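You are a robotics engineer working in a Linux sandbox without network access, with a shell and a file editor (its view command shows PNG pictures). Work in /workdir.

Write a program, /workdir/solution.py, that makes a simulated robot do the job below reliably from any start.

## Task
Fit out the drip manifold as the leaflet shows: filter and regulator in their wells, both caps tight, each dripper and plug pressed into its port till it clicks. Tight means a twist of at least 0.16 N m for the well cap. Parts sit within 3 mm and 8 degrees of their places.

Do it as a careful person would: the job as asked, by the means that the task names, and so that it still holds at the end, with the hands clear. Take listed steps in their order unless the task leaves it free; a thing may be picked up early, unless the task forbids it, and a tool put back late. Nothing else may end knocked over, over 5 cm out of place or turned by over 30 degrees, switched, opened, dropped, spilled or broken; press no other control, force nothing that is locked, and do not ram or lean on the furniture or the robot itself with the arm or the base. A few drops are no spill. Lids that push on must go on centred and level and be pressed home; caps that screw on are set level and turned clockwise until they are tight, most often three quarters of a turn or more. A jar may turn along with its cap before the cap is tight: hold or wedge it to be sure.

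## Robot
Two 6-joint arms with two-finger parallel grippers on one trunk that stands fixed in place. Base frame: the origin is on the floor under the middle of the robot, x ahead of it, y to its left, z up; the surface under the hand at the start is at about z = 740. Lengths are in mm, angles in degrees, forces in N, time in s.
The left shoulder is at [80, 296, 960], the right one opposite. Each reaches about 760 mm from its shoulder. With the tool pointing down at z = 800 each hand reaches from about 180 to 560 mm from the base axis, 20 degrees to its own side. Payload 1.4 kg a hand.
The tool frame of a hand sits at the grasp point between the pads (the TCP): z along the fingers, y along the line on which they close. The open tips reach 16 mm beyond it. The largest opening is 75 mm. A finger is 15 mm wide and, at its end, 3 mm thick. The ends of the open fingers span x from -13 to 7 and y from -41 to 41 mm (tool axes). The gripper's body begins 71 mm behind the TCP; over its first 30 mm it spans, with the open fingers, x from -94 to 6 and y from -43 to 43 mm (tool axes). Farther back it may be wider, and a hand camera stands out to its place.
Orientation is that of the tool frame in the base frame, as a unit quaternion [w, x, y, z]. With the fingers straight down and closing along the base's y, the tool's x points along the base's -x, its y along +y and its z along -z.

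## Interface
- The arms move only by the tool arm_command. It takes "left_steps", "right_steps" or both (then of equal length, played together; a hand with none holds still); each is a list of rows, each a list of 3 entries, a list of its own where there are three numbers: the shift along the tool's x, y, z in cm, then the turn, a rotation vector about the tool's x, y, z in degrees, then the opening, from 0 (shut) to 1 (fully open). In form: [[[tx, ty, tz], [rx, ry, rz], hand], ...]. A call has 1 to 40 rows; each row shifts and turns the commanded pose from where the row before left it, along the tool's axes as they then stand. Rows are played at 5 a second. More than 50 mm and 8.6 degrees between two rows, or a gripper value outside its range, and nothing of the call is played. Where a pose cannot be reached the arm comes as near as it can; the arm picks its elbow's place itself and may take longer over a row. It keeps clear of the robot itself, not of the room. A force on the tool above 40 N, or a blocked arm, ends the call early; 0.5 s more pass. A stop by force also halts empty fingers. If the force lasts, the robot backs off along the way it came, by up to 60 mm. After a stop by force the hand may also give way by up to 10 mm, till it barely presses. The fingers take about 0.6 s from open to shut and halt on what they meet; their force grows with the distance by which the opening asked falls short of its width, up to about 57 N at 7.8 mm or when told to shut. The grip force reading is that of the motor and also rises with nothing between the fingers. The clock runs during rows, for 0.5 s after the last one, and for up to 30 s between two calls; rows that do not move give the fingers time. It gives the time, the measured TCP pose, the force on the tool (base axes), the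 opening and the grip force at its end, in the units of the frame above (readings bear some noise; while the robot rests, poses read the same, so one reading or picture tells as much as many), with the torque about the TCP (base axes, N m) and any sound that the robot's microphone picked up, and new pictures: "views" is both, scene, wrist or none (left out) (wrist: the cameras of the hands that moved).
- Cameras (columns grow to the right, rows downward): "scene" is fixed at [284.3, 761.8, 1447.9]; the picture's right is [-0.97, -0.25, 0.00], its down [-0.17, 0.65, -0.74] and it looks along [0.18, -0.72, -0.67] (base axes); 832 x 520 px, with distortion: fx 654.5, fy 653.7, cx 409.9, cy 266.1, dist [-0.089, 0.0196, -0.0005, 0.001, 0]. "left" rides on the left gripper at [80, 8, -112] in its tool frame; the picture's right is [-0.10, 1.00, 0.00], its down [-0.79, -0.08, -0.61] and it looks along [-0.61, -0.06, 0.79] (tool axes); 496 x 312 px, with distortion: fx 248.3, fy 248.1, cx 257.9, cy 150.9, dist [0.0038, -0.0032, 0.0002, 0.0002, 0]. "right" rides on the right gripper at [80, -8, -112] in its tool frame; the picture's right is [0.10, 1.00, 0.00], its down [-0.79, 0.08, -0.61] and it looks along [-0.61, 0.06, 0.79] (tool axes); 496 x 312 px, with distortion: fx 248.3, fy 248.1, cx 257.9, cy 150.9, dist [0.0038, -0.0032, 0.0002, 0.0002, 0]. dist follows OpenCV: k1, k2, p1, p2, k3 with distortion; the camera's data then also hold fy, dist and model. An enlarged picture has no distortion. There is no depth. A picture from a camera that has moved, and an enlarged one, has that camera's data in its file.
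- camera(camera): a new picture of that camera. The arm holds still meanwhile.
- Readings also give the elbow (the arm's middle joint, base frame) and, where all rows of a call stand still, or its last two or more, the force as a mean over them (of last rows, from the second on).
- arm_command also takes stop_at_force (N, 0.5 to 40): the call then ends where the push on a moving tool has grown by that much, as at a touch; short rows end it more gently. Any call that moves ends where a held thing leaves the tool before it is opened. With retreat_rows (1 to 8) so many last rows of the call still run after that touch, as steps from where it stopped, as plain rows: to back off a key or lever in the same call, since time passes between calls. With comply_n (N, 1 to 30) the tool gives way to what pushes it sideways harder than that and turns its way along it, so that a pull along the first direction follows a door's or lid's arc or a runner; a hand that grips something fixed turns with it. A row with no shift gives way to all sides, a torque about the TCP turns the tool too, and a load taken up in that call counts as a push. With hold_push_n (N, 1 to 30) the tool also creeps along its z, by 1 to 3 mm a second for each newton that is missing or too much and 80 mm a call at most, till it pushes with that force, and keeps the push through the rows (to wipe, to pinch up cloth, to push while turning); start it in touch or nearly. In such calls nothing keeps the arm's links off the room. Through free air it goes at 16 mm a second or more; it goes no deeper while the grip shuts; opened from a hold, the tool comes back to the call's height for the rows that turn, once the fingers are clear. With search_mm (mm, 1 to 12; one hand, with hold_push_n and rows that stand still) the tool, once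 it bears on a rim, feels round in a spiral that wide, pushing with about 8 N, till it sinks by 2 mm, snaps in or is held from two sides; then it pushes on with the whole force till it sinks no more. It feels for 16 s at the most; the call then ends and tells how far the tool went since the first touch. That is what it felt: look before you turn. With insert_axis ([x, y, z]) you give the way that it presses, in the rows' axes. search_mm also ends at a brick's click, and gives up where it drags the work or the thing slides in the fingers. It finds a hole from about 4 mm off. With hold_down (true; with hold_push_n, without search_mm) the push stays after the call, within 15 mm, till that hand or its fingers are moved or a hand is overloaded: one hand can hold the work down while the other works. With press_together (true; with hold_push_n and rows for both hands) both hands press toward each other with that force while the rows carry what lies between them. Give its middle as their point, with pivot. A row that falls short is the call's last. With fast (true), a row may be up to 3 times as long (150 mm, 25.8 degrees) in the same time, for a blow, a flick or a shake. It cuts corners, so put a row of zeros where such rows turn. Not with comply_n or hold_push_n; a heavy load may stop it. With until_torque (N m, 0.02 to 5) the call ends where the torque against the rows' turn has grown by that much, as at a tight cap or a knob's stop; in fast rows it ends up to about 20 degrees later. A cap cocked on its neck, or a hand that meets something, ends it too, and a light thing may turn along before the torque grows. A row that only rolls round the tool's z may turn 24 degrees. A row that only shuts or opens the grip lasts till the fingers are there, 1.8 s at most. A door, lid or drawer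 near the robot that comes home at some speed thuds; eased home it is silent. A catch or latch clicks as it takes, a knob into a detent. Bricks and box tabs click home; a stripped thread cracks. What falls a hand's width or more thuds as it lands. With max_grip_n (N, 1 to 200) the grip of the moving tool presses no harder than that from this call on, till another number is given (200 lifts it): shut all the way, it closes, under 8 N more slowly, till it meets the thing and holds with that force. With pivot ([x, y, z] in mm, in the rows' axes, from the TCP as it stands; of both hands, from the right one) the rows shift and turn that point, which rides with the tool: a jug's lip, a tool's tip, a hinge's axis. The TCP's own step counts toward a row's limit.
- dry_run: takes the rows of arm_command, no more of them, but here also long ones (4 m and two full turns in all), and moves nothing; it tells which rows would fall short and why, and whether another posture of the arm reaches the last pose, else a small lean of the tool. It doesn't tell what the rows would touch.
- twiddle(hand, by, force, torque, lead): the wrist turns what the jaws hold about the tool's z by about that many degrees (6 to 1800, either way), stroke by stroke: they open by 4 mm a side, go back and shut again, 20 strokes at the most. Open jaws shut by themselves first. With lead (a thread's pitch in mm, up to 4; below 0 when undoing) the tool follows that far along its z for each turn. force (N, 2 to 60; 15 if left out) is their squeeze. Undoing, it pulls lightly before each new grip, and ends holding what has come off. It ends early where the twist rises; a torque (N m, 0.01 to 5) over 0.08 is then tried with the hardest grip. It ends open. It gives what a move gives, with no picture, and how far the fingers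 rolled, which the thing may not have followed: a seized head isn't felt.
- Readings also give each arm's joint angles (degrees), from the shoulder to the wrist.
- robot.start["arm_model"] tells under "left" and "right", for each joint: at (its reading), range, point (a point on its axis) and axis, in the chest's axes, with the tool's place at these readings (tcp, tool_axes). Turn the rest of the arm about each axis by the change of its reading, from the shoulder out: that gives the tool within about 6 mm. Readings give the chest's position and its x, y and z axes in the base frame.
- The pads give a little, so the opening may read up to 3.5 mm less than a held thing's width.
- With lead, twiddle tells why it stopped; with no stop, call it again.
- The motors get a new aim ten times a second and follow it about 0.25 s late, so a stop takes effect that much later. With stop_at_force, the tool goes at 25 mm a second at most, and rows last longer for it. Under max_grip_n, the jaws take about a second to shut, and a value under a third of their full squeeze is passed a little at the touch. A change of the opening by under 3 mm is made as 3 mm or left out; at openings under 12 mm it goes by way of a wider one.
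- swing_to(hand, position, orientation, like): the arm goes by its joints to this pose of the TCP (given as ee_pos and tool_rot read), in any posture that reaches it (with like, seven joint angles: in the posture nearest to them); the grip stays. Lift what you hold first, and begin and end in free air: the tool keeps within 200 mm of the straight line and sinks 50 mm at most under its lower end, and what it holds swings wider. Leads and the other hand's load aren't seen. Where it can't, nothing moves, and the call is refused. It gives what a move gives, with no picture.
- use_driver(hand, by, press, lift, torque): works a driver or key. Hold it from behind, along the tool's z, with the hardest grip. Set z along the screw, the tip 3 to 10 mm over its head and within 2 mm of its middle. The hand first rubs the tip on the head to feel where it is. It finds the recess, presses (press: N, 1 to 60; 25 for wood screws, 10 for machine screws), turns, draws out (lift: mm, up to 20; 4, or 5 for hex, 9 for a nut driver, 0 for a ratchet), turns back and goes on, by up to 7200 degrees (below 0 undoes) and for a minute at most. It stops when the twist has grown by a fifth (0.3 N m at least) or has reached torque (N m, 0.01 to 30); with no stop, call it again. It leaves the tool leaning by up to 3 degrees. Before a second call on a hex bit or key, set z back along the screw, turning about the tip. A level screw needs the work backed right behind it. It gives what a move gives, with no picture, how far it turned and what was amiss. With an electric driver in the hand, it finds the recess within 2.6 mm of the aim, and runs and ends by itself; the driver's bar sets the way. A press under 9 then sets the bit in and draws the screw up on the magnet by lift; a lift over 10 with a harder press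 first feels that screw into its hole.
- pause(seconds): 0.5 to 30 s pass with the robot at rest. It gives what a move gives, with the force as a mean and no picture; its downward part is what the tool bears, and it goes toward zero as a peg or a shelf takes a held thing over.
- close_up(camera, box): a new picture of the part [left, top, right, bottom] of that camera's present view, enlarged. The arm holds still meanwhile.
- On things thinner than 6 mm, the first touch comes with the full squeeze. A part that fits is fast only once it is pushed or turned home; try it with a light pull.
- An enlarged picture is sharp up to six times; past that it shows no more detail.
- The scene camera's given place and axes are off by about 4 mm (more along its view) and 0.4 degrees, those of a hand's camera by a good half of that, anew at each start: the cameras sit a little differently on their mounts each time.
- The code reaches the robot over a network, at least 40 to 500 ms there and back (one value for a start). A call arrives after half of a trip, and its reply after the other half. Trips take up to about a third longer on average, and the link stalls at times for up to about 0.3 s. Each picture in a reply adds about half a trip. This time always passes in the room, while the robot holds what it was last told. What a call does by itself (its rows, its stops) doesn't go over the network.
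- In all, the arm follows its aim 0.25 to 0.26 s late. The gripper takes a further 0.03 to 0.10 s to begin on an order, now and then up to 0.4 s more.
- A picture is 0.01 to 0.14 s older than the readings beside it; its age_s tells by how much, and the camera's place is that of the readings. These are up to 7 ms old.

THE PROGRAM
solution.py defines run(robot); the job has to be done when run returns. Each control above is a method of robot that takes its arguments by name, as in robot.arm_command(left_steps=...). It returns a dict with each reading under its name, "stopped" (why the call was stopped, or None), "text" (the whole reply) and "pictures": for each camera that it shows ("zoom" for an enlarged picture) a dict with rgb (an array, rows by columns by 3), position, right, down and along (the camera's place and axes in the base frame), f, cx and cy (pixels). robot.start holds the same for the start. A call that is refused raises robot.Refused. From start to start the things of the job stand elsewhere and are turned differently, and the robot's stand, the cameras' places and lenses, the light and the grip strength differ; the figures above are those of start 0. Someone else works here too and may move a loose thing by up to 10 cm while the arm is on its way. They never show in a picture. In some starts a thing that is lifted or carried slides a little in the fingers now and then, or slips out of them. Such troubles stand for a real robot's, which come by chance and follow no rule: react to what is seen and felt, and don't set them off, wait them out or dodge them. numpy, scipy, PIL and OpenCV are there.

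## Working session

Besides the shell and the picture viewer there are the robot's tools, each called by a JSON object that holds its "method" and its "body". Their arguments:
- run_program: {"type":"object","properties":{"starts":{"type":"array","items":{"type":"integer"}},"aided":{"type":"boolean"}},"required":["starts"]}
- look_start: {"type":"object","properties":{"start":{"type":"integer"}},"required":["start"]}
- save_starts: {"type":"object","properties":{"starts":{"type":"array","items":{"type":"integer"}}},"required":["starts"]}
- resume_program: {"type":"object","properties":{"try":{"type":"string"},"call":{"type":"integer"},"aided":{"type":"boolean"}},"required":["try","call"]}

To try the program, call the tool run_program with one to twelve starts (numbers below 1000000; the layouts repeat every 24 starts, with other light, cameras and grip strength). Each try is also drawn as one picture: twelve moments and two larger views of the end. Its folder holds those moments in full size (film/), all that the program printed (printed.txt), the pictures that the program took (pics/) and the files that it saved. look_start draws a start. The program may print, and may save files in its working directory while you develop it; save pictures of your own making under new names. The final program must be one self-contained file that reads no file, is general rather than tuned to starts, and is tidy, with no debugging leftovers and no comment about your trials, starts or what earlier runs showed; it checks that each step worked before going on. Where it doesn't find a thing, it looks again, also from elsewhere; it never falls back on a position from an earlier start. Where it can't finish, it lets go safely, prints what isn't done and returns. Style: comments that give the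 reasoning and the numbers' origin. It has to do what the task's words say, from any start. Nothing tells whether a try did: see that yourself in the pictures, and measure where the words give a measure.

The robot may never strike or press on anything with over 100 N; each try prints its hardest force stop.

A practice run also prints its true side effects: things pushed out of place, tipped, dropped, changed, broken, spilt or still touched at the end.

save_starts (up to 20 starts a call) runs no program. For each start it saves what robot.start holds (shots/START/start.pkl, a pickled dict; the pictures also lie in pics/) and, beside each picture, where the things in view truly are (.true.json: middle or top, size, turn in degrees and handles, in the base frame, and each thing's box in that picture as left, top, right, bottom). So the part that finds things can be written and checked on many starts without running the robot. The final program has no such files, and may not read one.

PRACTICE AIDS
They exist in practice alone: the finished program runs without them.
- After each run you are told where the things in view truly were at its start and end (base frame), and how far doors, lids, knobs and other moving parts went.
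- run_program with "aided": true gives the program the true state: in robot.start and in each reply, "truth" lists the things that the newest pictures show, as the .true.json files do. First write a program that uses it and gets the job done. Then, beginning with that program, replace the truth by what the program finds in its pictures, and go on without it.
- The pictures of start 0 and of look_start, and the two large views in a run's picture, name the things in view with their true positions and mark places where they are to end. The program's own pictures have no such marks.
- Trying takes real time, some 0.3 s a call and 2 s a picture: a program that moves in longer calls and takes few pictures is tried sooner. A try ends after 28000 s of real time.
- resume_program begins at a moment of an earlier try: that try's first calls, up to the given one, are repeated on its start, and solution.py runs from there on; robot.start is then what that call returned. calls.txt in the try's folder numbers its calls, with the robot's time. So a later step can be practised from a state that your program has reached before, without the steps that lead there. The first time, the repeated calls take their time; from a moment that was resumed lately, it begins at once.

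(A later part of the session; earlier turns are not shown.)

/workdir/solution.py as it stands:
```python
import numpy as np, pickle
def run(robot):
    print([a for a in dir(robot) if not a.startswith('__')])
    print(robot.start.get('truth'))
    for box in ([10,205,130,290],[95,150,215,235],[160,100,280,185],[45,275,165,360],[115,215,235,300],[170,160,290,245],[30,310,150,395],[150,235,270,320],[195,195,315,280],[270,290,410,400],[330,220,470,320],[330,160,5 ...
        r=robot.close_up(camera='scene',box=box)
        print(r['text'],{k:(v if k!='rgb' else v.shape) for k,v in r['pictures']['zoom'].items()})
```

```bash
cd /workdir; ls -R runs/003_start4 | head -70; head -c 2500 runs/003_start4/printed.txt; cat runs/003_start4/calls.txt; python3 -c "
import cv2, numpy as np,glob
f=sorted(glob.glob('runs/003_start4/pics/*zoom.png'));print(f)
ims=[cv2.imread(x) for x in f]; print([i.shape for i in ims])
ims=[cv2.resize(i,(832,518)) for i in ims]
cv2.imwrite('v/a.jpg',np.vstack([np.hstack(ims[r*2:r*2+2]) for r in range(3)]))
cv2.imwrite('v/b.jpg',np.vstack([np.hstack(ims[r*2:r*2+2]) for r in range(3,6)]))
"
```

```text
runs/003_start4:
calls.txt
film
film.png
pics
printed.txt
solution.py

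runs/003_start4/film:
00_0s.png
01_0s.png
02_0s.png
03_0s.png
04_0s.png
05_0s.png
06_3s.png
07_3s.png
08_3s.png
09_3s.png
10_3s.png
11_3s.png

runs/003_start4/pics:
000_left.json
000_left.png
000_right.json
000_right.png
000_scene.json
000_scene.png
001_zoom.json
001_zoom.png
002_zoom.json
002_zoom.png
003_zoom.json
003_zoom.png
004_zoom.json
004_zoom.png
005_zoom.json
005_zoom.png
006_zoom.json
006_zoom.png
007_zoom.json
007_zoom.png
008_zoom.json
008_zoom.png
009_zoom.json
009_zoom.png
010_zoom.json
010_zoom.png
011_zoom.json
011_zoom.png
012_zoom.json
012_zoom.png
013_zoom.json
013_zoom.png
['Refused', '_answer', '_n', 'start']
[{'name': 'mesh filter', 'centre': [522.0, -43.0, 767.0], 'size': [24.0, 24.0, 55.0], 'yaw': 45.0, 'tilt': 0, 'foot_top_z': [740.0, 795.0]}, {'name': 'pressure regulator', 'centre': [648.0, -52.0, 767.0], 'size': [20.0, 20.0, 55.0], 'yaw': -112.0, 'tilt': 0, 'foot_top_z': [740.0, 795.0]}, {'name': 'well cap', 'centre': [570.0, -386.0, 756.0], 'size': [42.0, 42.0, 32.0], 'yaw': -83.0, 'tilt': 0, 'foot_top_z': [740.0, 772.0]}, {'name': 'well cap', 'centre': [409.0, -190.0, 756.0], 'size': [42.0, 42.0, 32.0], 'yaw': -104.0, 'tilt': 0, 'foot_top_z': [740.0, 772.0]}, {'name': 'red dripper', 'centre': [320.0, -625.0, 751.0], 'size': [22.0, 22.0, 31.0], 'yaw': -175.0, 'tilt': 90, 'foot_top_z': [740.0, 762.0]}, {'name': 'blue dripper', 'centre': [146.0, -519.0, 751.0], 'size': [22.0, 22.0, 31.0], 'yaw': -122.0, 'tilt': 90, 'foot_top_z': [740.0, 762.0]}, {'name': 'blanking plug', 'centre': [313.0, -186.0, 749.0], 'size': [18.0, 18.0, 25.0], 'yaw': -142.0, 'tilt': 90, 'foot_top_z': [740.0, 758.0]}, {'name': 'green dripper', 'centre': [212.0, -633.0, 751.0], 'size': [22.0, 22.0, 31.0], 'yaw': 114.0, 'tilt': 90, 'foot_top_z': [740.0, 762.0]}, {'name': 'green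 dripper', 'centre': [232.0, -328.0, 751.0], 'size': [22.0, 22.0, 31.0], 'yaw': -62.0, 'tilt': 90, 'foot_top_z': [740.0, 762.0]}, {'name': 'blanking plug', 'centre': [459.0, -467.0, 749.0], 'size': [18.0, 18.0, 25.0], 'yaw': 137.0, 'tilt': 90, 'foot_top_z': [740.0, 758.0]}, {'name': 'red dripper', 'centre': [399.0, -587.0, 751.0], 'size': [22.0, 22.0, 31.0], 'yaw': 110.0, 'tilt': 90, 'foot_top_z': [740.0, 762.0]}, {'name': 'blue dripper', 'centre': [328.0, -471.0, 751.0], 'size': [22.0, 22.0, 31.0], 'yaw': 114.0, 'tilt': 90, 'foot_top_z': [740.0, 762.0]}, {'name': 'dripper block', 'centre': [255.0, -509.0, 749.0], 'size': [88.0, 176.0, 18.0], 'yaw': -135.0, 'tilt': 0, 'foot_top_z': [740.0, 758.0]}]
5.86 times; it has an f, cx and cy of its own {'position': array([ 658.3,  435.1, 1416.3]), 'right': array([-0.9412,  0.3378,  0.    ]), 'down': array([ 0.2078,  0.579 , -0.7884]), 'along': array([-0.2664, -0.7421, -0.6152]), 'f': 3650.1, 'cx': 2472.2, 'cy': 371.8, 'age_s': 0.038, 'rgb': (518, 832, 3)}
5.90 times; it has an f, cx and cy of its own {'position': array([ 658.3,  435.1, 1416.3]), 'right': array([-0.9412,  0.3378,  0.    ]), 'down': array([ 0.2078,  0.579 , -0.7884]), 'along': array([-0.2664, -0.7421, -0.6152]), 'f': 3671.8, 'cx': 1950.9, 'cy': 703.6, 'age_s': 0.025, 'rgb1 0.1 s close_up
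2 0.3 s close_up
3 0.6 s close_up
4 0.8 s close_up
5 1.0 s close_up
6 1.2 s close_up
7 1.5 s close_up
8 1.7 s close_up
9 1.9 s close_up
10 2.1 s close_up
11 2.4 s close_up
12 2.7 s close_up
13 2.9 s close_up
['runs/003_start4/pics/001_zoom.png', 'runs/003_start4/pics/002_zoom.png', 'runs/003_start4/pics/003_zoom.png', 'runs/003_start4/pics/004_zoom.png', 'runs/003_start4/pics/005_zoom.png', 'runs/003_start4/pics/006_zoom.png', 'runs/003_start4/pics/007_zoom.png', 'runs/003_start4/pics/008_zoom.png', 'runs/003_start4/pics/009_zoom.png', 'runs/003_start4/pics/010_zoom.png', 'runs/003_start4/pics/011_zoom.png', 'runs/003_start4/pics/012_zoom.png', 'runs/003_start4/pics/013_zoom.png']
[(518, 832, 3), (518, 832, 3), (518, 832, 3), (518, 832, 3), (518, 832, 3), (518, 832, 3), (518, 832, 3), (518, 832, 3), (518, 832, 3), (518, 832, 3), (518, 832, 3), (518, 832, 3), (518, 832, 3)]
```

View /workdir/v/a.jpg

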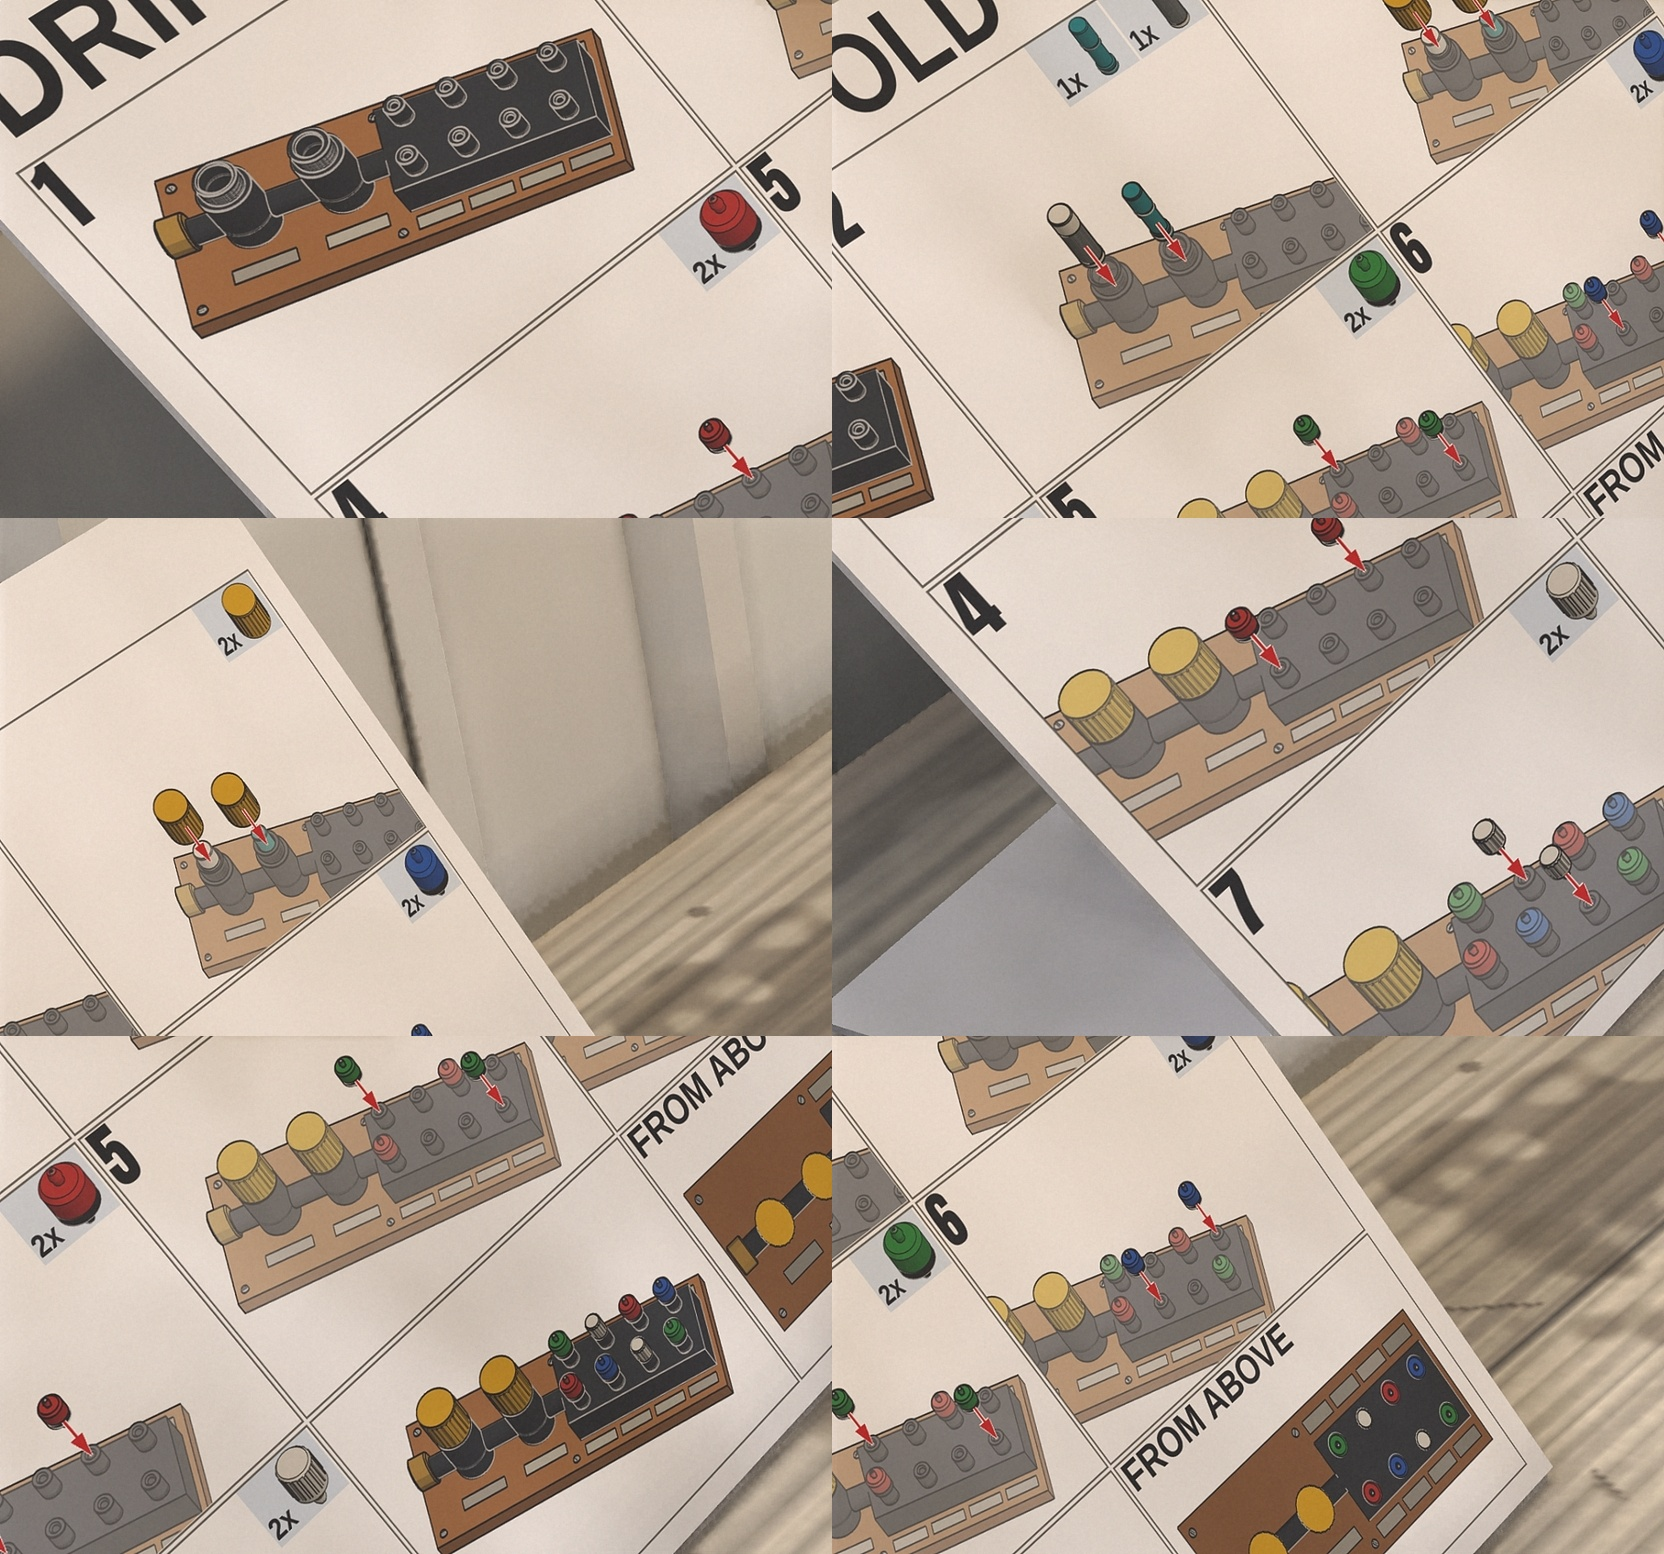

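View /workdir/v/b.jpg

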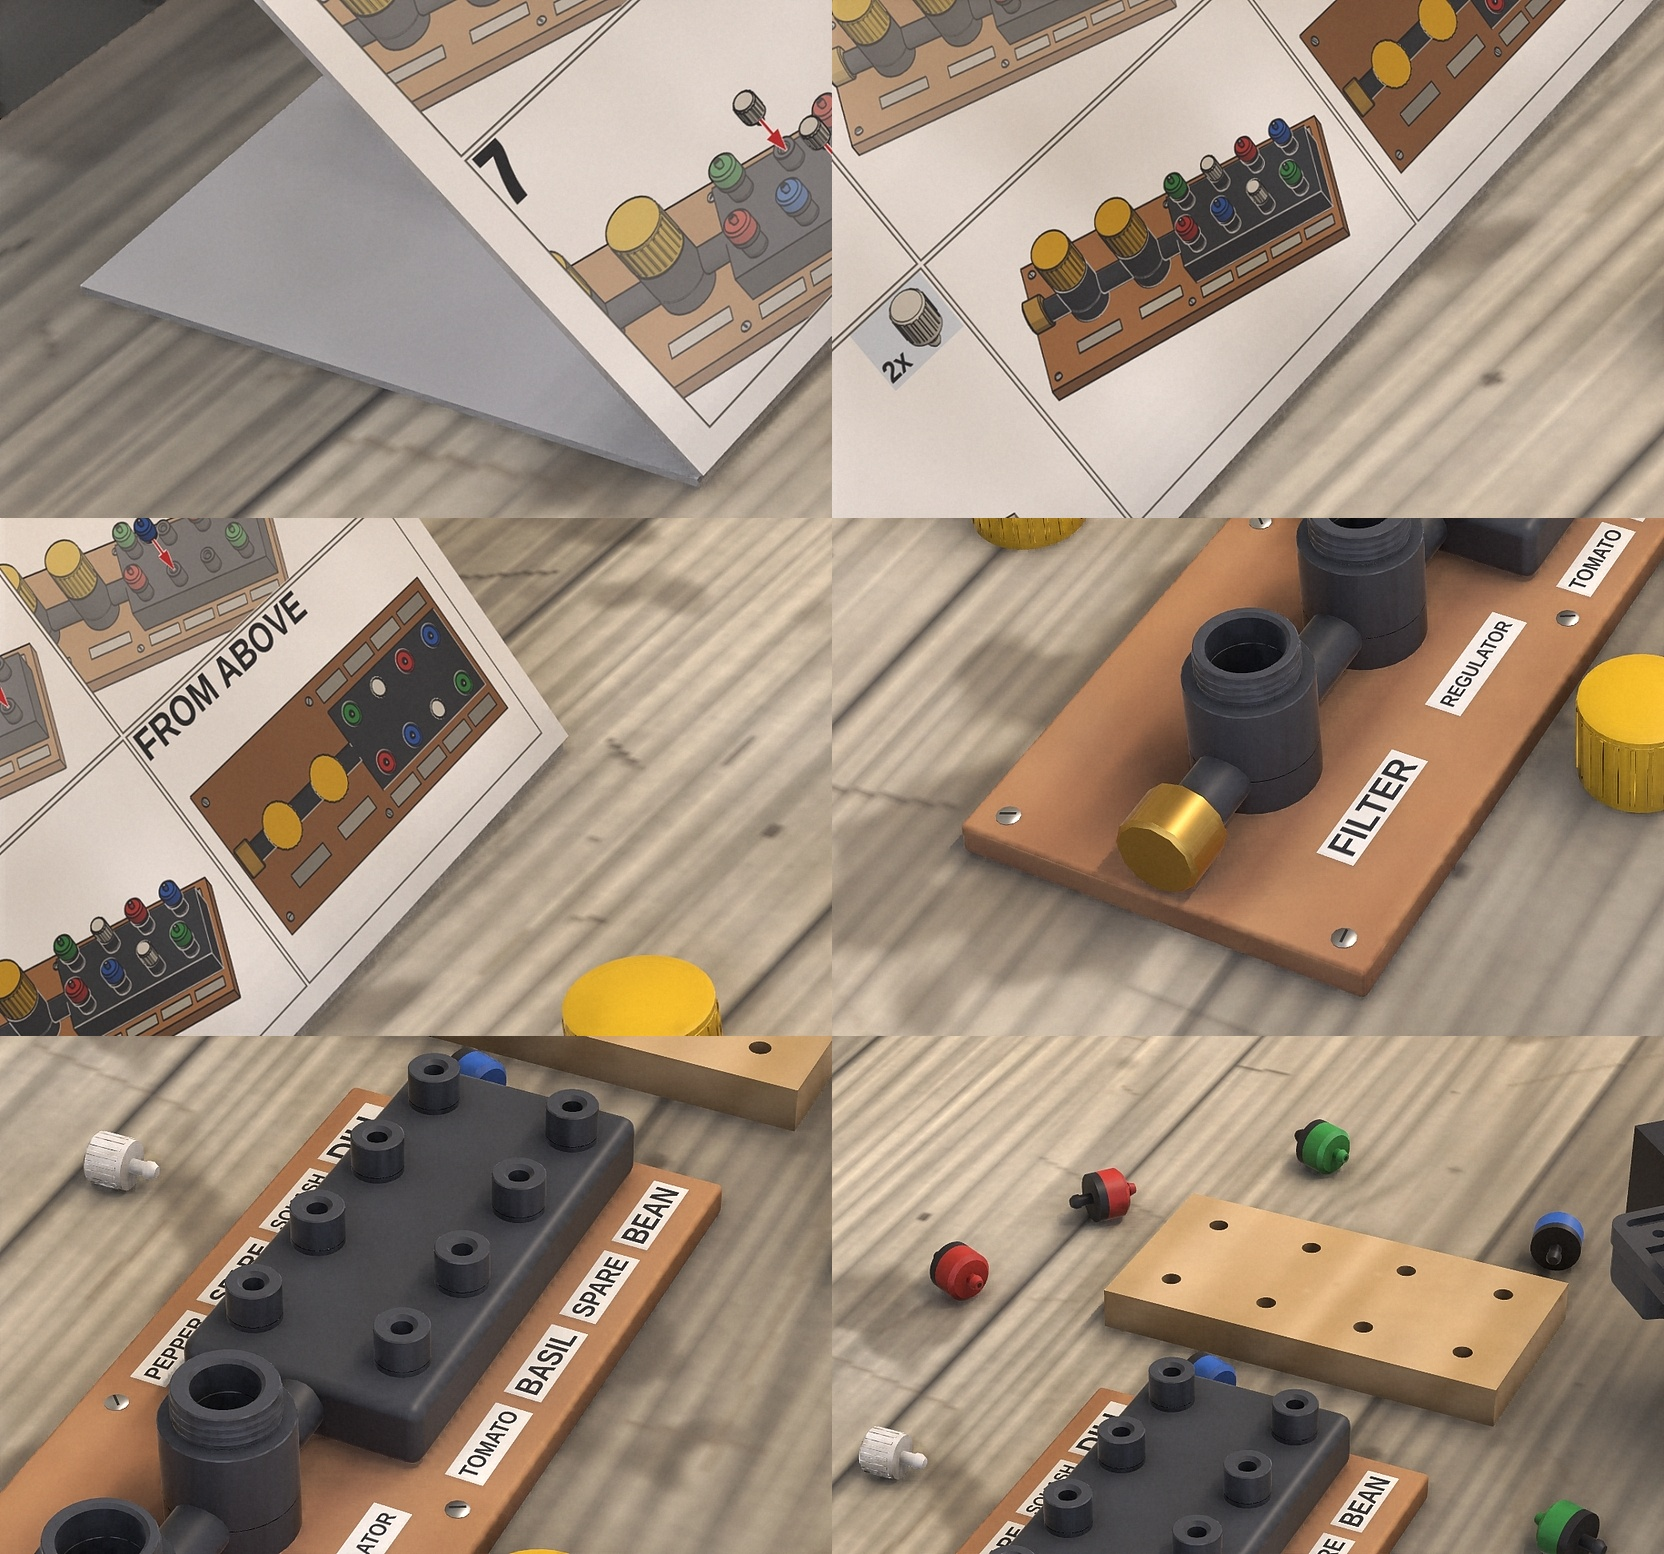

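```bash
cd /workdir; mkdir -p dev
python3 -c "
import pickle,numpy as np
np.set_printoptions(precision=2,suppress=True,linewidth=150)
from scipy.spatial.transform import Rotation as Ro
for s in [0,1,4]:
  d=pickle.load(open(f'shots/{s}/start.pkl','rb'))
  print(d['chest axes'],[ (c,p['f'],p['fy'],p['cx'],p['cy'],p['dist']) for c,p in d['pictures'].items()])
  for h in ['left','right']:
    m=d['arm_model'][h]
    q=np.array([0,0,0,90,90,90,0.]);P=np.array(m['point']);A=np.array(m['axis']);
    R=np.eye(3);t=np.zeros(3);out=[]
    for i in range(7):
        out.append(np.r_[R@P[i]+t,R@A[i]])
        if i==2: continue
        r=Ro.from_rotvec(A[i]/np.linalg.norm(A[i])*np.radians(q[i]-m['at'][i])).as_matrix()
        t=t+R@(P[i]-r@P[i]);R=R@r
    if s==0: print(h,np.array(out))
    print(R@m['tcp']+t,(R@np.array(m['tool_axes']).T).ravel())
    w=d[h+'_tool_rot'];Rt=Ro.from_quat(w[1:]+w[:1]).as_matrix();p=d['pictures'][h]
    print('cam',Rt.T@(p['position']-d[h+'_ee_pos']),np.array2string((Rt.T@np.c_[p['right'],p['down'],p['along']]).T.ravel(),precision=4))
"

```

```text
[[1.0, -0.0004, 0.0], [0.0004, 1.0, 0.0], [0.0, 0.0, 1.0]] [('scene', 654.5, 653.7, 409.9, 266.1, array([-0.09,  0.02, -0.  ,  0.  ,  0.  ])), ('right', 248.3, 248.1, 257.9, 150.9, array([ 0., -0.,  0.,  0.,  0.])), ('left', 248.3, 248.1, 257.9, 150.9, array([ 0., -0.,  0.,  0.,  0.]))]
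left [[ 60.   300.   -40.9    0.     0.    -1.  ]
 [ 79.97 299.93   0.    -0.     1.     0.  ]
 [ 79.97 299.93   0.     0.     0.     0.  ]
 [ 80.05 300.02 264.    -0.     1.    -0.  ]
 [324.97 299.96 324.05  -0.     1.     0.  ]
 [364.55 299.99 250.03   1.     0.     0.  ]
 [325.05 299.99 214.75  -0.    -0.     1.  ]]
[281.01 300.04  83.68] [-1. -0.  0. -0.  1.  0. -0. -0. -1.]
cam [  80.48    7.9  -112.79] [-0.098   0.9952  0.0008 -0.7882 -0.0772 -0.6105 -0.6074 -0.0605  0.792 ]
right [[  60.   -300.    -40.9     0.      0.      1.  ]
 [  80.   -299.97   -0.     -0.      1.      0.  ]
 [  80.   -299.97   -0.      0.      0.      0.  ]
 [  80.05 -299.99  264.     -0.      1.      0.  ]
 [ 325.03 -299.96  324.03   -0.      1.     -0.  ]
 [ 364.49 -299.96  250.01   -1.     -0.     -0.  ]
 [ 325.01 -299.95  214.7    -0.     -0.     -1.  ]]
[ 280.95 -300.01   83.68] [-1. -0. -0.  0.  1. -0. -0. -0. -1.]
cam [  79.96   -8.75 -111.8 ] [ 0.0969  0.9953  0.0006 -0.787   0.0769 -0.6122 -0.6094  0.0588  0.7907]
[[1.0, -0.0004, 0.0], [0.0004, 1.0, 0.0], [0.0, 0.0, 1.0]] [('scene', 556.9, 556.1, 409.9, 266.1, array([-0.09,  0.02, -0.  ,  0.  ,  0.  ])), ('right', 248.3, 248.1, 257.9, 150.9, array([ 0., -0.,  0.,  0.,  0.])), ('left', 248.3, 248.1, 257.9, 150.9, array([ 0., -0.,  0.,  0.,  0.]))]
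[280.96 300.05  83.66] [-1. -0.  0. -0.  1.  0.  0.  0. -1.]
cam [  80.61    7.98 -112.85] [-0.0974  0.9952 -0.0009 -0.7858 -0.0775 -0.6135 -0.6107 -0.059   0.7897]
[ 281.03 -299.98   83.7 ] [-1. -0.  0. -0.  1.  0. -0. -0. -1.]
cam [  79.71   -9.04 -111.74] [ 0.0979  0.9952 -0.0012 -0.7858  0.0765 -0.6137 -0.6106  0.061   0.7896]
[[1.0, 0.0, 0.0], [0.0, 1.0, 0.0], [0.0, 0.0, 1.0]] [('scene', 622.5, 621.7, 409.9, 266.1, array([-0.09,  0.02, -0.  ,  0.  ,  0.  ])), ('right', 248.3, 248.1, 257.9, 150.9, array([ 0., -0.,  0.,  0.,  0.])), ('left', 248.3, 248.1, 257.9, 150.9, array([ 0., -0.,  0.,  0.,  0.]))]
[281.01 300.    83.68] [-1. -0.  0.  0.  1. -0. -0. -0. -1.]
cam [  80.54    7.65 -112.77] [-0.0969  0.9953 -0.0022 -0.7868 -0.078  -0.6122 -0.6095 -0.0576  0.7908]
[ 280.95 -299.99   83.65] [-1. -0. -0. -0.  1. -0. -0. -0. -1.]
cam [  79.53   -8.44 -111.97] [ 0.0971  0.9953 -0.0008 -0.7872  0.0762 -0.6118 -0.6089  0.06    0.791 ]
```

```bash
cd /workdir; cat > dev/lib0.py <<'EOF'
import numpy as np, pickle, cv2, time
from scipy.spatial.transform import Rotation as Ro
np.set_printoptions(precision=2,suppress=True,linewidth=170)
def rot(v): return Ro.from_rotvec(np.radians(np.asarray(v,float))).as_matrix()
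def rotvec(R): return np.degrees(Ro.from_matrix(R).as_rotvec())
def quat_R(w): return Ro.from_quat([w[1],w[2],w[3],w[0]]).as_matrix()
DOWN=np.diag([-1.,1,-1])
def tool(az,tilt=0,roll=0):
    return rot([0,0,az])@rot([0,-tilt,0])@DOWN@rot([0,0,roll])
BASE={'left':np.array([60,300,960.]),'right':np.array([60,-300,960.])}
FORE=np.hypot(245,60); FA=np.degrees(np.arctan2(60,245))
def ik(hand,p,R):
    """own convention: yaw (ccw), shoulder, elbow, pitch, wrist yaw (0 = in plane), roll"""
    W=p-166.3*R[:,2]-44*R[:,0]-BASE[hand]
    a=np.degrees(np.arctan2(W[1],W[0]))
    L=rot([0,0,-a])@R; z=L[:,2]
    pitch=np.degrees(np.arctan2(-z[0],-z[2]))
    q5=np.degrees(np.arcsin(np.clip(z[1],-1,1)))
    M=(rot([0,pitch,0])@rot([q5,0,0])@DOWN).T@L
    q6=np.degrees(np.arctan2(M[1,0],M[0,0]))
    r=np.hypot(W[0],W[1])-20+74*np.sin(np.radians(pitch)); h=W[2]+74*np.cos(np.radians(pitch))
    d=np.hypot(r,h)
    c=(264**2+d*d-FORE**2)/(2*264*d)
    if abs(c)>1: return None
    q2=np.degrees(np.arctan2(r,h)-np.arccos(c))
    e=np.array([r-264*np.sin(np.radians(q2)),h-264*np.cos(np.radians(q2))])
    q3=np.degrees(np.arctan2(e[0],e[1]))%360+FA-q2
    return np.array([a,q2,q3,180+pitch-q2-q3,q5,q6])
def frames(hand,q):
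    R=rot([0,0,q[0]]);p=BASE[hand].copy();out=[(p,R[:,2])]
    p=p+R@[20,0,0];out.append((p,R[:,1]));R=R@rot([0,q[1],0])
    p=p+R@[0,0,264];out.append((p,R[:,1]));R=R@rot([0,q[2]-90,0])
    p=p+R@[245,0,60];out.append((p,R[:,1]));R=R@rot([0,q[3]-90,0])
    p=p+R@[0,0,-74];out.append((p,R[:,0]));R=R@rot([q[4],0,0])@DOWN
    out.append((p,R[:,2]));R=R@rot([0,0,q[5]])
    return p+R@[44,0,166.3],R,out
def ownq(hand,j):
    s=-1 if hand=='left' else 1
    return np.array([s*j[0],j[1],j[3],j[4],-s*(j[5]-90),s*j[6]])
LOG=[]
class Arm:
    def __init__(s,robot,hand):
        s.robot=robot;s.hand=hand;s.read(robot.start);s.cp=s.p.copy();s.cR=s.R.copy();s.open=min(1,s.r[hand+'_width']/75)
    def read(s,r):
        s.r=r;h=s.hand
        s.p=np.array(r[h+'_ee_pos']);s.R=quat_R(r[h+'_tool_rot']);s.q=ownq(h,r[h+'_joint angles']);s.f=np.array(r[h+'_force']);s.w=r[h+'_width']
    def rows(s,p,R,step=40,turn=8):
        n=int(max(1,np.ceil(np.linalg.norm(p-s.cp)/step),np.ceil(np.linalg.norm(rotvec(s.cR.T@R))/turn)))
        dp=(p-s.cp)/n;dv=rotvec(s.cR.T@R)/n;rows=[]
        for i in range(n):
            rows.append([(s.cR.T@dp/10).tolist(),dv.tolist(),s.open]);s.cp=s.cp+dp;s.cR=s.cR@rot(dv)
        return rows
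    def still(s,n=1): return [[[0,0,0],[0,0,0],s.open]]*n
    def play(s,rows,quiet=False,**k):
        r=s.robot.arm_command(**{s.hand+'_steps':rows},**k);s.read(r)
        LOG.append(dict(hand=s.hand,cp=s.cp.copy(),cR=s.cR.copy(),r={a:b for a,b in r.items() if a!='pictures'}))
        if not quiet: print('%s t%.1f cmd'%(s.hand[0],r['time']),s.cp,'err',s.p-s.cp,rotvec(s.R@s.cR.T),'F',s.f,'w',s.w,r['stopped'] or '')
        return r
    def go(s,p,R=None,step=40,turn=8,wait=0,**k):
        return s.play(s.rows(np.array(p,float),s.cR if R is None else R,step,turn)+s.still(wait),**k)
def save(): pickle.dump(LOG,open('log.pkl','wb'))
EOF
cat > dev/e1.py <<'EOF'
def run(robot):
    a=Arm(robot,'right');l=Arm(robot,'left')
    for x in (a,l): print(x.q,ik(x.hand,x.p,x.R),frames(x.hand,x.q)[0],x.p)
    r=a.play(a.still());print(r['text']);print(list(r))
    for i in range(3): a.play(a.still())
    a.go([400,-250,900],tool(0))
    for i in range(3): a.play(a.still())
    for ax in range(3):
      for sg in (1,-1):
        for i in range(8):
            d=np.zeros(3);d[ax]=sg*1.5
            a.go(a.cp+d,quiet=True);print(ax,a.cp,a.p,a.q-ik('right',a.cp,a.cR),a.f)
    print(robot.dry_run(right_steps=[[[-40,0,0],[0,0,0],1]]))
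    print(robot.pause(seconds=1)['text'])
    w=Ro.from_matrix(tool(20,20)).as_quat()
    r=robot.swing_to(hand='right',position=[400,-150,900],orientation=[w[3],*w[:3]]);print(r['text'])
    a.cp=np.array([400,-150,900.]);a.cR=tool(20,20)
    a.play(a.still());a.play(a.still())
    save()
EOF
cat dev/lib0.py dev/e1.py > solution.py
```

```text
(no output)
```

{"method": "run_program", "body": {"starts": [0], "aided": true}}

```text
start 0: the program ran to its end; ended at 52 s after 61 calls; force stops 0; side effects: none; picture: runs/004_start0/film.png
truly, at the start (base frame, mm): mesh filter middle [575.0, 145.0, 767.0], turned -97.0 degrees; pressure regulator middle [356.0, 163.0, 767.0], turned 32.0 degrees; well cap middle [468.0, 322.0, 756.0], turned -89.0 degrees; well cap middle [294.0, 281.0, 756.0], turned -178.0 degrees; red dripper middle [347.0, 9.0, 751.0], turned -76.0 degrees; blue dripper middle [361.0, 77.0, 751.0], turned 53.0 degrees; blanking plug middle [398.0, -41.0, 749.0], turned -164.0 degrees; green dripper middle [349.0, -55.0, 751.0], turned 92.0 degrees; green dripper middle [640.0, -232.0, 751.0], turned 83.0 degrees; blanking plug middle [534.0, -101.0, 749.0], turned 73.0 degrees; red dripper middle [543.0, -279.0, 751.0], turned 90.0 degrees; blue dripper middle [623.0, -17.0, 751.0], turned -165.0 degrees; dripper block middle [490.0, -180.0, 749.0], turned -90.0 degrees
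truly, at the end (base frame, mm): mesh filter middle [575.0, 145.0, 767.0], turned -97.0 degrees; pressure regulator middle [356.0, 163.0, 767.0], turned 32.0 degrees; well cap middle [468.0, 322.0, 756.0], turned -89.0 degrees; well cap middle [294.0, 281.0, 756.0], turned -178.0 degrees; red dripper middle [347.0, 9.0, 751.0], turned -76.0 degrees; blue dripper middle [361.0, 77.0, 751.0], turned 53.0 degrees; blanking plug middle [398.0, -41.0, 749.0], turned -164.0 degrees; green dripper middle [349.0, -55.0, 751.0], turned 92.0 degrees; green dripper middle [640.0, -232.0, 751.0], turned 83.0 degrees; blanking plug middle [534.0, -101.0, 749.0], turned 73.0 degrees; red dripper middle [543.0, -279.0, 751.0], turned 90.0 degrees; blue dripper middle [623.0, -17.0, 751.0], turned -165.0 degrees; dripper block middle [490.0, -180.0, 749.0], turned -90.0 degrees
761.0]}, {'name': 'green dripper', 'centre': [349.0, -55.0, 751.0], 'size': [22.0, 22.0, 31.0], 'yaw': 92.0, 'tilt': 90, 'foot_top_z': [740.0, 762.0]}, {'name': 'green dripper', 'centre': [640.0, -232.0, 751.0], 'size': [22.0, 22.0, 31.0], 'yaw': 83.0, 'tilt': 90, 'foot_top_z': [740.0, 762.0]}, {'name': 'blanking plug', 'centre': [534.0, -101.0, 749.0], 'size': [18.0, 18.0, 25.0], 'yaw': 73.0, 'tilt': 90, 'foot_top_z': [740.0, 758.0]}, {'name': 'red dripper', 'centre': [543.0, -279.0, 751.0], 'size': [22.0, 22.0, 31.0], 'yaw': 90.0, 'tilt': 90, 'foot_top_z': [740.0, 762.0]}, {'name': 'blue dripper', 'centre': [623.0, -17.0, 751.0], 'size': [22.0, 22.0, 31.0], 'yaw': -165.0, 'tilt': 90, 'foot_top_z': [740.0, 762.0]}, {'name': 'dripper block', 'centre': [490.0, -180.0, 749.0], 'size': [88.0, 176.0, 18.0], 'yaw': -90.0, 'tilt': 0, 'foot_top_z': [740.0, 758.0]}], 'pictures': {}}
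time: 49.2
left_ee_pos: [319.4, 236.9, 1025.8]
left_tool_rot: [0.003, 0.004, 1.0, 0.006]
left_force: [0.3, -0.4, 0.2]
left_mean force: [-0.08, 0.35, -0.17]
left_moment: [0.01, -0.01, -0.01]
left_width: 75.1
left_gripper_force: 0.0
left_joint angles: [12.2, 8.9, 0.0, 84.5, 86.4, 90.8, 11.8]
left_elbow: [120.2, 287.0, 1221.0]
right_ee_pos: [398.8, -247.3, 897.7]
right_tool_rot: [-0.01, 0.004, 1.0, -0.002]
right_force: [4.4, 1.3, 0.4]
right_mean force: [4.6, 1.38, 0.38]
right_moment: [0.01, 0.04, -0.09]
right_width: 75.1
right_gripper_force: 0.1
right_joint angles: [7.8, 28.3, 0.0, 88.1, 64.7, 90.1, 8.2]
right_elbow: [203.9, -279.9, 1192.1]
chest position: [-0.0, -0.1, 960.0]
chest axes: [[1.0, 0.0, 0.0], [0.0, 1.0, 0.0], [0.0, 0.0, 1.0]]
time: 50.2
left_ee_pos: [319.4, 236.9, 1025.8]
left_tool_rot: [0.003, 0.004, 1.0, 0.006]
left_force: [0.2, 0.1, 0.2]
left_moment: [0.0, -0.04, 0.01]
left_width: 75.1
left_gripper_force: 0.1
left_joint angles: [12.2, 8.9, 0.0, 84.5, 86.4, 90.8, 11.8]
left_elbow: [120.2, 287.0, 1221.0]
right_ee_pos: [389.0, -149.4, 897.1]
right_tool_rot: [0.142, -0.166, 0.975, 0.032]
right_force: [3.8, 2.5, 2.7]
right_moment: [0.0, 0.07, -0.04]
right_width: 75.1
right_gripper_force: 0.1
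right_joint angles: [24.3, 16.2, 0.0, 104.5, 42.6, 90.6, 4.8]
right_elbow: [145.1, -261.0, 1213.8]
chest position: [-0.0, -0.1, 960.0]
chest axes: [[1.0, 0.0, 0.0], [0.0, 1.0, 0.0], [0.0, 0.0, 1.0]]
r t51.1 cmd [ 400. -150.  900.] err [-2.8  4.3 -2.6] [ 0.37  1.26 -0.14] F [3.7 2.  0.7] w 75.1 
r t51.9 cmd [ 400. -150.  900.] err [-2.8  4.3 -2.6] [ 0.37  1.26 -0.14] F [3.5 2.  0.4] w 75.1
```

```bash
cd /workdir; cat $(ls -d runs/* | tail -1)/printed.txt | cut -c1-400 | head -90
```

```text
[-24.6   6.1  98.6  76.5  -0.3 -23.8] [-24.59   6.17  98.57  76.51  -0.31 -23.79] [ 284.08 -423.08  979.06] [ 284.2 -423.1  978.9]
[-12.2   8.9  84.5  86.4   0.8 -11.8] [-12.25   8.96  84.4   86.45   0.74 -11.79] [ 319.31  237.11 1025.63] [ 319.4  236.7 1025.8]
r t0.8 cmd [ 284.2 -423.1  978.9] err [0.1 0.2 0. ] [0. 0. 0.] F [-0.2  0.1 -0.2] w 75.1 
time: 0.8
left_ee_pos: [319.4, 237.0, 1025.8]
left_tool_rot: [0.003, 0.004, 1.0, 0.006]
left_force: [-0.5, 0.7, 0.2]
left_mean force: [0.04, 0.39, 0.11]
left_moment: [0.01, 0.01, -0.01]
left_width: 75.1
left_gripper_force: 0.0
left_joint angles: [12.2, 8.9, 0.0, 84.5, 86.4, 90.8, 11.8]
left_elbow: [120.2, 287.0, 1221.0]
right_ee_pos: [284.3, -422.9, 978.9]
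right_tool_rot: [-0.011, 0.007, 1.0, 0.002]
right_force: [-0.2, 0.1, -0.2]
right_mean force: [0.29, 0.04, 0.42]
right_moment: [0.0, -0.06, -0.02]
right_width: 75.1
right_gripper_force: 0.0
right_joint angles: [-24.6, 6.1, 0.0, 98.6, 76.5, 90.3, -23.8]
right_elbow: [103.8, -320.0, 1223.0]
right joints allow a turn about the tool's z of: [150.0, -90.0]
chest position: [-0.0, -0.1, 960.0]
chest axes: [[1.0, 0.0, 0.0], [0.0, 1.0, 0.0], [0.0, 0.0, 1.0]]
['stopped', 'text', 'time', 'left_ee_pos', 'left_tool_rot', 'left_force', 'left_mean force', 'left_moment', 'left_width', 'left_gripper_force', 'left_joint angles', 'left_elbow', 'right_ee_pos', 'right_tool_rot', 'right_force', 'right_mean force', 'right_moment', 'right_width', 'right_gripper_force', 'right_joint angles', 'right_elbow', "right joints allow a turn about the tool's z of", 'chest pos
r t1.6 cmd [ 284.2 -423.1  978.9] err [0.1 0.2 0. ] [0. 0. 0.] F [-0.4  0.7  0.3] w 75.1 
r t2.4 cmd [ 284.2 -423.1  978.9] err [0.1 0.2 0. ] [0. 0. 0.] F [-0.6  0.4 -0.4] w 75.1 
r t3.2 cmd [ 284.2 -423.1  978.9] err [0.1 0.2 0. ] [0. 0. 0.] F [-0.3 -0.7  0.8] w 75.1 
r t5.1 cmd [ 400. -250.  900.] err [-8.8 -4.4  1.9] [-0.11  0.92  1.26] F [-5.5 -0.3 -0.7] w 75.1 
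r t5.9 cmd [ 400. -250.  900.] err [-8.1 -3.3  2.9] [-0.11  0.69  0.46] F [-5.5 -1.1 -1.3] w 75.1 
r t7.0 cmd [ 400. -250.  900.] err [-8.1 -3.3  2.9] [-0.11  0.69  0.46] F [-4.6 -1.  -0.6] w 75.1 
r t7.8 cmd [ 400. -250.  900.] err [-8.1 -3.3  2.9] [-0.11  0.69  0.46] F [-4.6 -1.  -1.1] w 75.1 
0 [ 401.5 -250.   900. ] [ 396.6 -252.6  904. ] [-0.19 -1.29  0.94  0.35  0.   -0.69] [-6.8 -1.3 -0.9]
0 [ 403. -250.  900.] [ 398.2 -252.3  903.7] [-0.16 -1.22  1.03  0.28 -0.1  -0.66] [-7.  -1.1 -1.6]
0 [ 404.5 -250.   900. ] [ 399.7 -252.1  903.5] [-0.13 -1.35  1.13  0.12 -0.1  -0.63] [-6.4 -1.5 -2. ]
0 [ 406. -250.  900.] [ 402.9 -251.7  903.2] [-0.11 -1.18  0.92 -0.05 -0.1  -0.61] [-6.7 -1.5 -0.8]
0 [ 407.5 -250.   900. ] [ 404.  -251.5  902.7] [-0.08 -1.21  1.12 -0.22 -0.1  -0.58] [-7.  -1.5 -0.9]
0 [ 409. -250.  900.] [ 406.6 -251.1  903.4] [-0.05 -1.24  1.03 -0.39 -0.1  -0.55] [-5.5 -1.6 -0.8]
0 [ 410.5 -250.   900. ] [ 408.7 -251.1  902.7] [-0.02 -1.17  1.04 -0.47 -0.1  -0.52] [-6.7 -0.7 -1.6]
0 [ 412. -250.  900.] [ 411.8 -251.   903.4] [-0.1  -1.1   0.75 -0.54 -0.1  -0.5 ] [-6.7 -0.8 -1.6]
0 [ 410.5 -250.   900. ] [ 411.9 -251.   903.4] [-0.12 -0.77  0.24 -0.47 -0.1  -0.52] [-3.   0.4 -0.1]
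0 [ 409. -250.  900.] [ 412.  -250.8  903.4] [-0.05 -0.44 -0.27 -0.29 -0.1  -0.55] [-0.3 -0.5 -0.2]
0 [ 407.5 -250.   900. ] [ 412.  -250.8  903.5] [-0.08 -0.21 -0.78 -0.12 -0.1  -0.58] [0.8 0.  1.1]
0 [ 406. -250.  900.] [ 410.3 -251.   902.3] [-0.11  0.12 -0.88  0.05 -0.1  -0.61] [3.3 0.2 0.4]
0 [ 404.5 -250.   900. ] [ 408.5 -251.   901. ] [-0.13  0.45 -0.97  0.22 -0.1  -0.63] [3.1 0.4 0.9]
0 [ 403. -250.  900.] [ 405.  -251.5  898.5] [-0.16  0.78 -0.77  0.28 -0.1  -0.66] [4.6 0.3 1.2]
0 [ 401.5 -250.   900. ] [ 404.3 -251.7  898.1] [-0.19  1.11 -1.06  0.45 -0.1  -0.69] [5.5 0.4 0.2]
0 [ 400. -250.  900.] [ 401.4 -251.9  896.3] [-0.22  1.44 -1.05  0.61 -0.1  -0.72] [ 6.4 -1.  -0.1]
1 [ 400.  -248.5  900. ] [ 401.  -251.8  896. ] [-0.44  1.39 -0.88  0.59 -0.1  -0.84] [ 6.3 -0.4  1.7]
1 [ 400. -247.  900.] [ 401.  -251.3  895.9] [-0.56  1.35 -0.82  0.57 -0.1  -0.86] [ 5.5  0.4 -0.1]
1 [ 400.  -245.5  900. ] [ 400.6 -249.3  896. ] [-0.48  1.3  -0.75  0.54 -0.1  -0.78] [ 5.1 -0.1  0.7]
1 [ 400. -244.  900.] [ 400.4 -248.   895.9] [-0.5   1.26 -0.68  0.52  0.   -0.8 ] [ 5.8 -0.2  0.4]
1 [ 400.  -242.5  900. ] [ 400.4 -246.5  895.9] [-0.52  1.21 -0.61  0.5   0.   -0.82] [ 4.8 -1.   0.8]
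1 [ 400. -241.  900.] [ 399.8 -244.9  896.2] [-0.53  1.16 -0.53  0.57  0.   -0.73] [ 2.7 -0.2 -0.6]
1 [ 400.  -239.5  900. ] [ 399.8 -243.4  895.8] [-0.55  1.11 -0.46  0.55  0.   -0.75] [ 3.4 -0.6 -0.2]
1 [ 400. -238.  900.] [ 399.5 -241.9  896. ] [-0.47  1.06 -0.38  0.42  0.   -0.77] [ 2.9 -0.9 -0.1]
1 [ 400.  -239.5  900. ] [ 399.4 -242.   896. ] [-0.25  1.11 -0.46  0.55  0.   -0.55] [ 3.  -0.5 -0.5]
1 [ 400. -241.  900.] [ 399.4 -242.2  896. ] [-0.13  1.16 -0.53  0.57  0.   -0.33] [ 1.6 -0.9 -0.7]
1 [ 400.  -242.5  900. ] [ 399.3 -242.6  895.9] [ 0.08  1.21 -0.61  0.5   0.   -0.12] [4.8 0.4 0.1]
1 [ 400. -244.  900.] [ 399.7 -243.3  895.8] [ 0.1   1.26 -0.68  0.62  0.    0.  ] [ 3.7  1.1 -0.1]
1 [ 400.  -245.5  900. ] [ 399.8 -243.8  895.9] [ 0.22  1.2  -0.75  0.54  0.    0.22] [5.8 1.4 0.1]
1 [ 400. -247.  900.] [ 399.7 -244.   896.1] [ 0.44  1.35 -0.82  0.57  0.    0.44] [5.8 1.4 0. ]
1 [ 400.  -248.5  900. ] [ 400.  -245.1  895.7] [ 0.46  1.29 -0.78  0.59 -0.1   0.66] [5.3 2.2 0.4]
1 [ 400. -250.  900.] [ 399.3 -246.4  895.5] [ 0.48  1.34 -0.75  0.61 -0.1   0.88] [6.7 1.2 0.6]
2 [ 400.  -250.   901.5] [ 399.3 -247.2  895.5] [ 0.38  1.41 -0.5   0.4  -0.1   0.78] [5.6 1.4 0.6]
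2 [ 400. -250.  903.] [ 399.2 -247.3  895.5] [ 0.38  1.48 -0.26  0.08 -0.1   0.78] [4.1 2.1 0.6]
2 [ 400.  -250.   904.5] [ 399.  -247.3  895.6] [ 0.38  1.55 -0.01 -0.13 -0.1   0.78] [ 2.8  0.9 -0.7]
2 [ 400. -250.  906.] [ 398.8 -247.3  895.7] [ 0.38  1.61  0.13 -0.45 -0.1   0.78] [ 2.3  1.7 -1.6]
2 [ 400.  -250.   907.5] [ 398.6 -247.3  896. ] [ 0.38  1.68  0.39 -0.66 -0.1   0.78] [ 1.6  1.2 -2.4]
2 [ 400. -250.  909.] [ 397.8 -247.2  896.7] [ 0.38  1.64  0.64 -0.78 -0.1   0.78] [ 1.5  1.7 -1.4]
2 [ 400.  -250.   910.5] [ 396.6 -247.7  897.5] [ 0.38  1.6   0.89 -0.8  -0.1   0.78] [ 0.   1.  -2.3]
2 [ 400. -250.  912.] [ 395.8 -247.6  898.6] [ 0.38  1.56  1.15 -0.82 -0.1   0.78] [ 0.4  0.8 -3.1]
2 [ 400.  -250.   910.5] [ 395.8 -247.6  898.8] [ 0.38  1.5   0.89 -0.5  -0.1   0.78] [ 0.6  1.  -2.2]
2 [ 400. -250.  909.] [ 395.9 -247.6  898.7] [ 0.38  1.44  0.64 -0.18 -0.1   0.78] [ 1.1  0.1 -1.2]
2 [ 400.  -250.   907.5] [ 396.2 -247.5  898.6] [ 0.38  1.38  0.39  0.04 -0.1   0.78] [ 2.   0.7 -1.5]
2 [ 400. -250.  906.] [ 396.3 -247.5  898.5] [ 0.38  1.31  0.13  0.35 -0.1   0.78] [ 1.4  0.4 -1.1]
2 [ 400.  -250.   904.5] [ 396.4 -247.4  898.5] [ 0.38  1.25 -0.11  0.67 -0.1   0.78] [ 1.9  1.2 -0.6]
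2 [ 400. -250.  903.] [ 396.6 -247.4  898.4] [ 0.38  1.18 -0.36  0.88 -0.1   0.78] [ 3.3  1.3 -0.4]
2 [ 400.  -250.   901.5] [ 397.3 -247.4  898.2] [ 0.38  1.11 -0.6   1.   -0.1   0.78] [3.2 1.  0.5]
2 [ 400. -250.  900.] [ 398.6 -247.3  897.8] [ 0.38  1.04 -0.85  1.01 -0.1   0.78] [4.6 1.3 0.9]
{'stopped': None, 'text': 'right hand would fall short: row 1 (row 1: joint 4 at its end (1 is at the shoulder); short by 288.0 mm and 0.0 degrees; no clear posture reaches the last pose from here)', 'right hand would fall short': 'row 1 (row 1: joint 4 at its end (1 is at the shoulder); short by 288.0 mm and 0.0 degrees; no clear posture reaches the last pose from here)', 'truth': [{'name': 'mesh
time: 49.2
left_ee_pos: [319.4, 236.9, 1025.8]
left_tool_rot: [0.003, 0.004, 1.0, 0.006]
left_force: [0.3, -0.4, 0.2]
left_mean force: [-0.08, 0.35, -0.17]
left_moment: [0.01, -0.01, -0.01]
left_width: 75.1
left_gripper_force: 0.0
```

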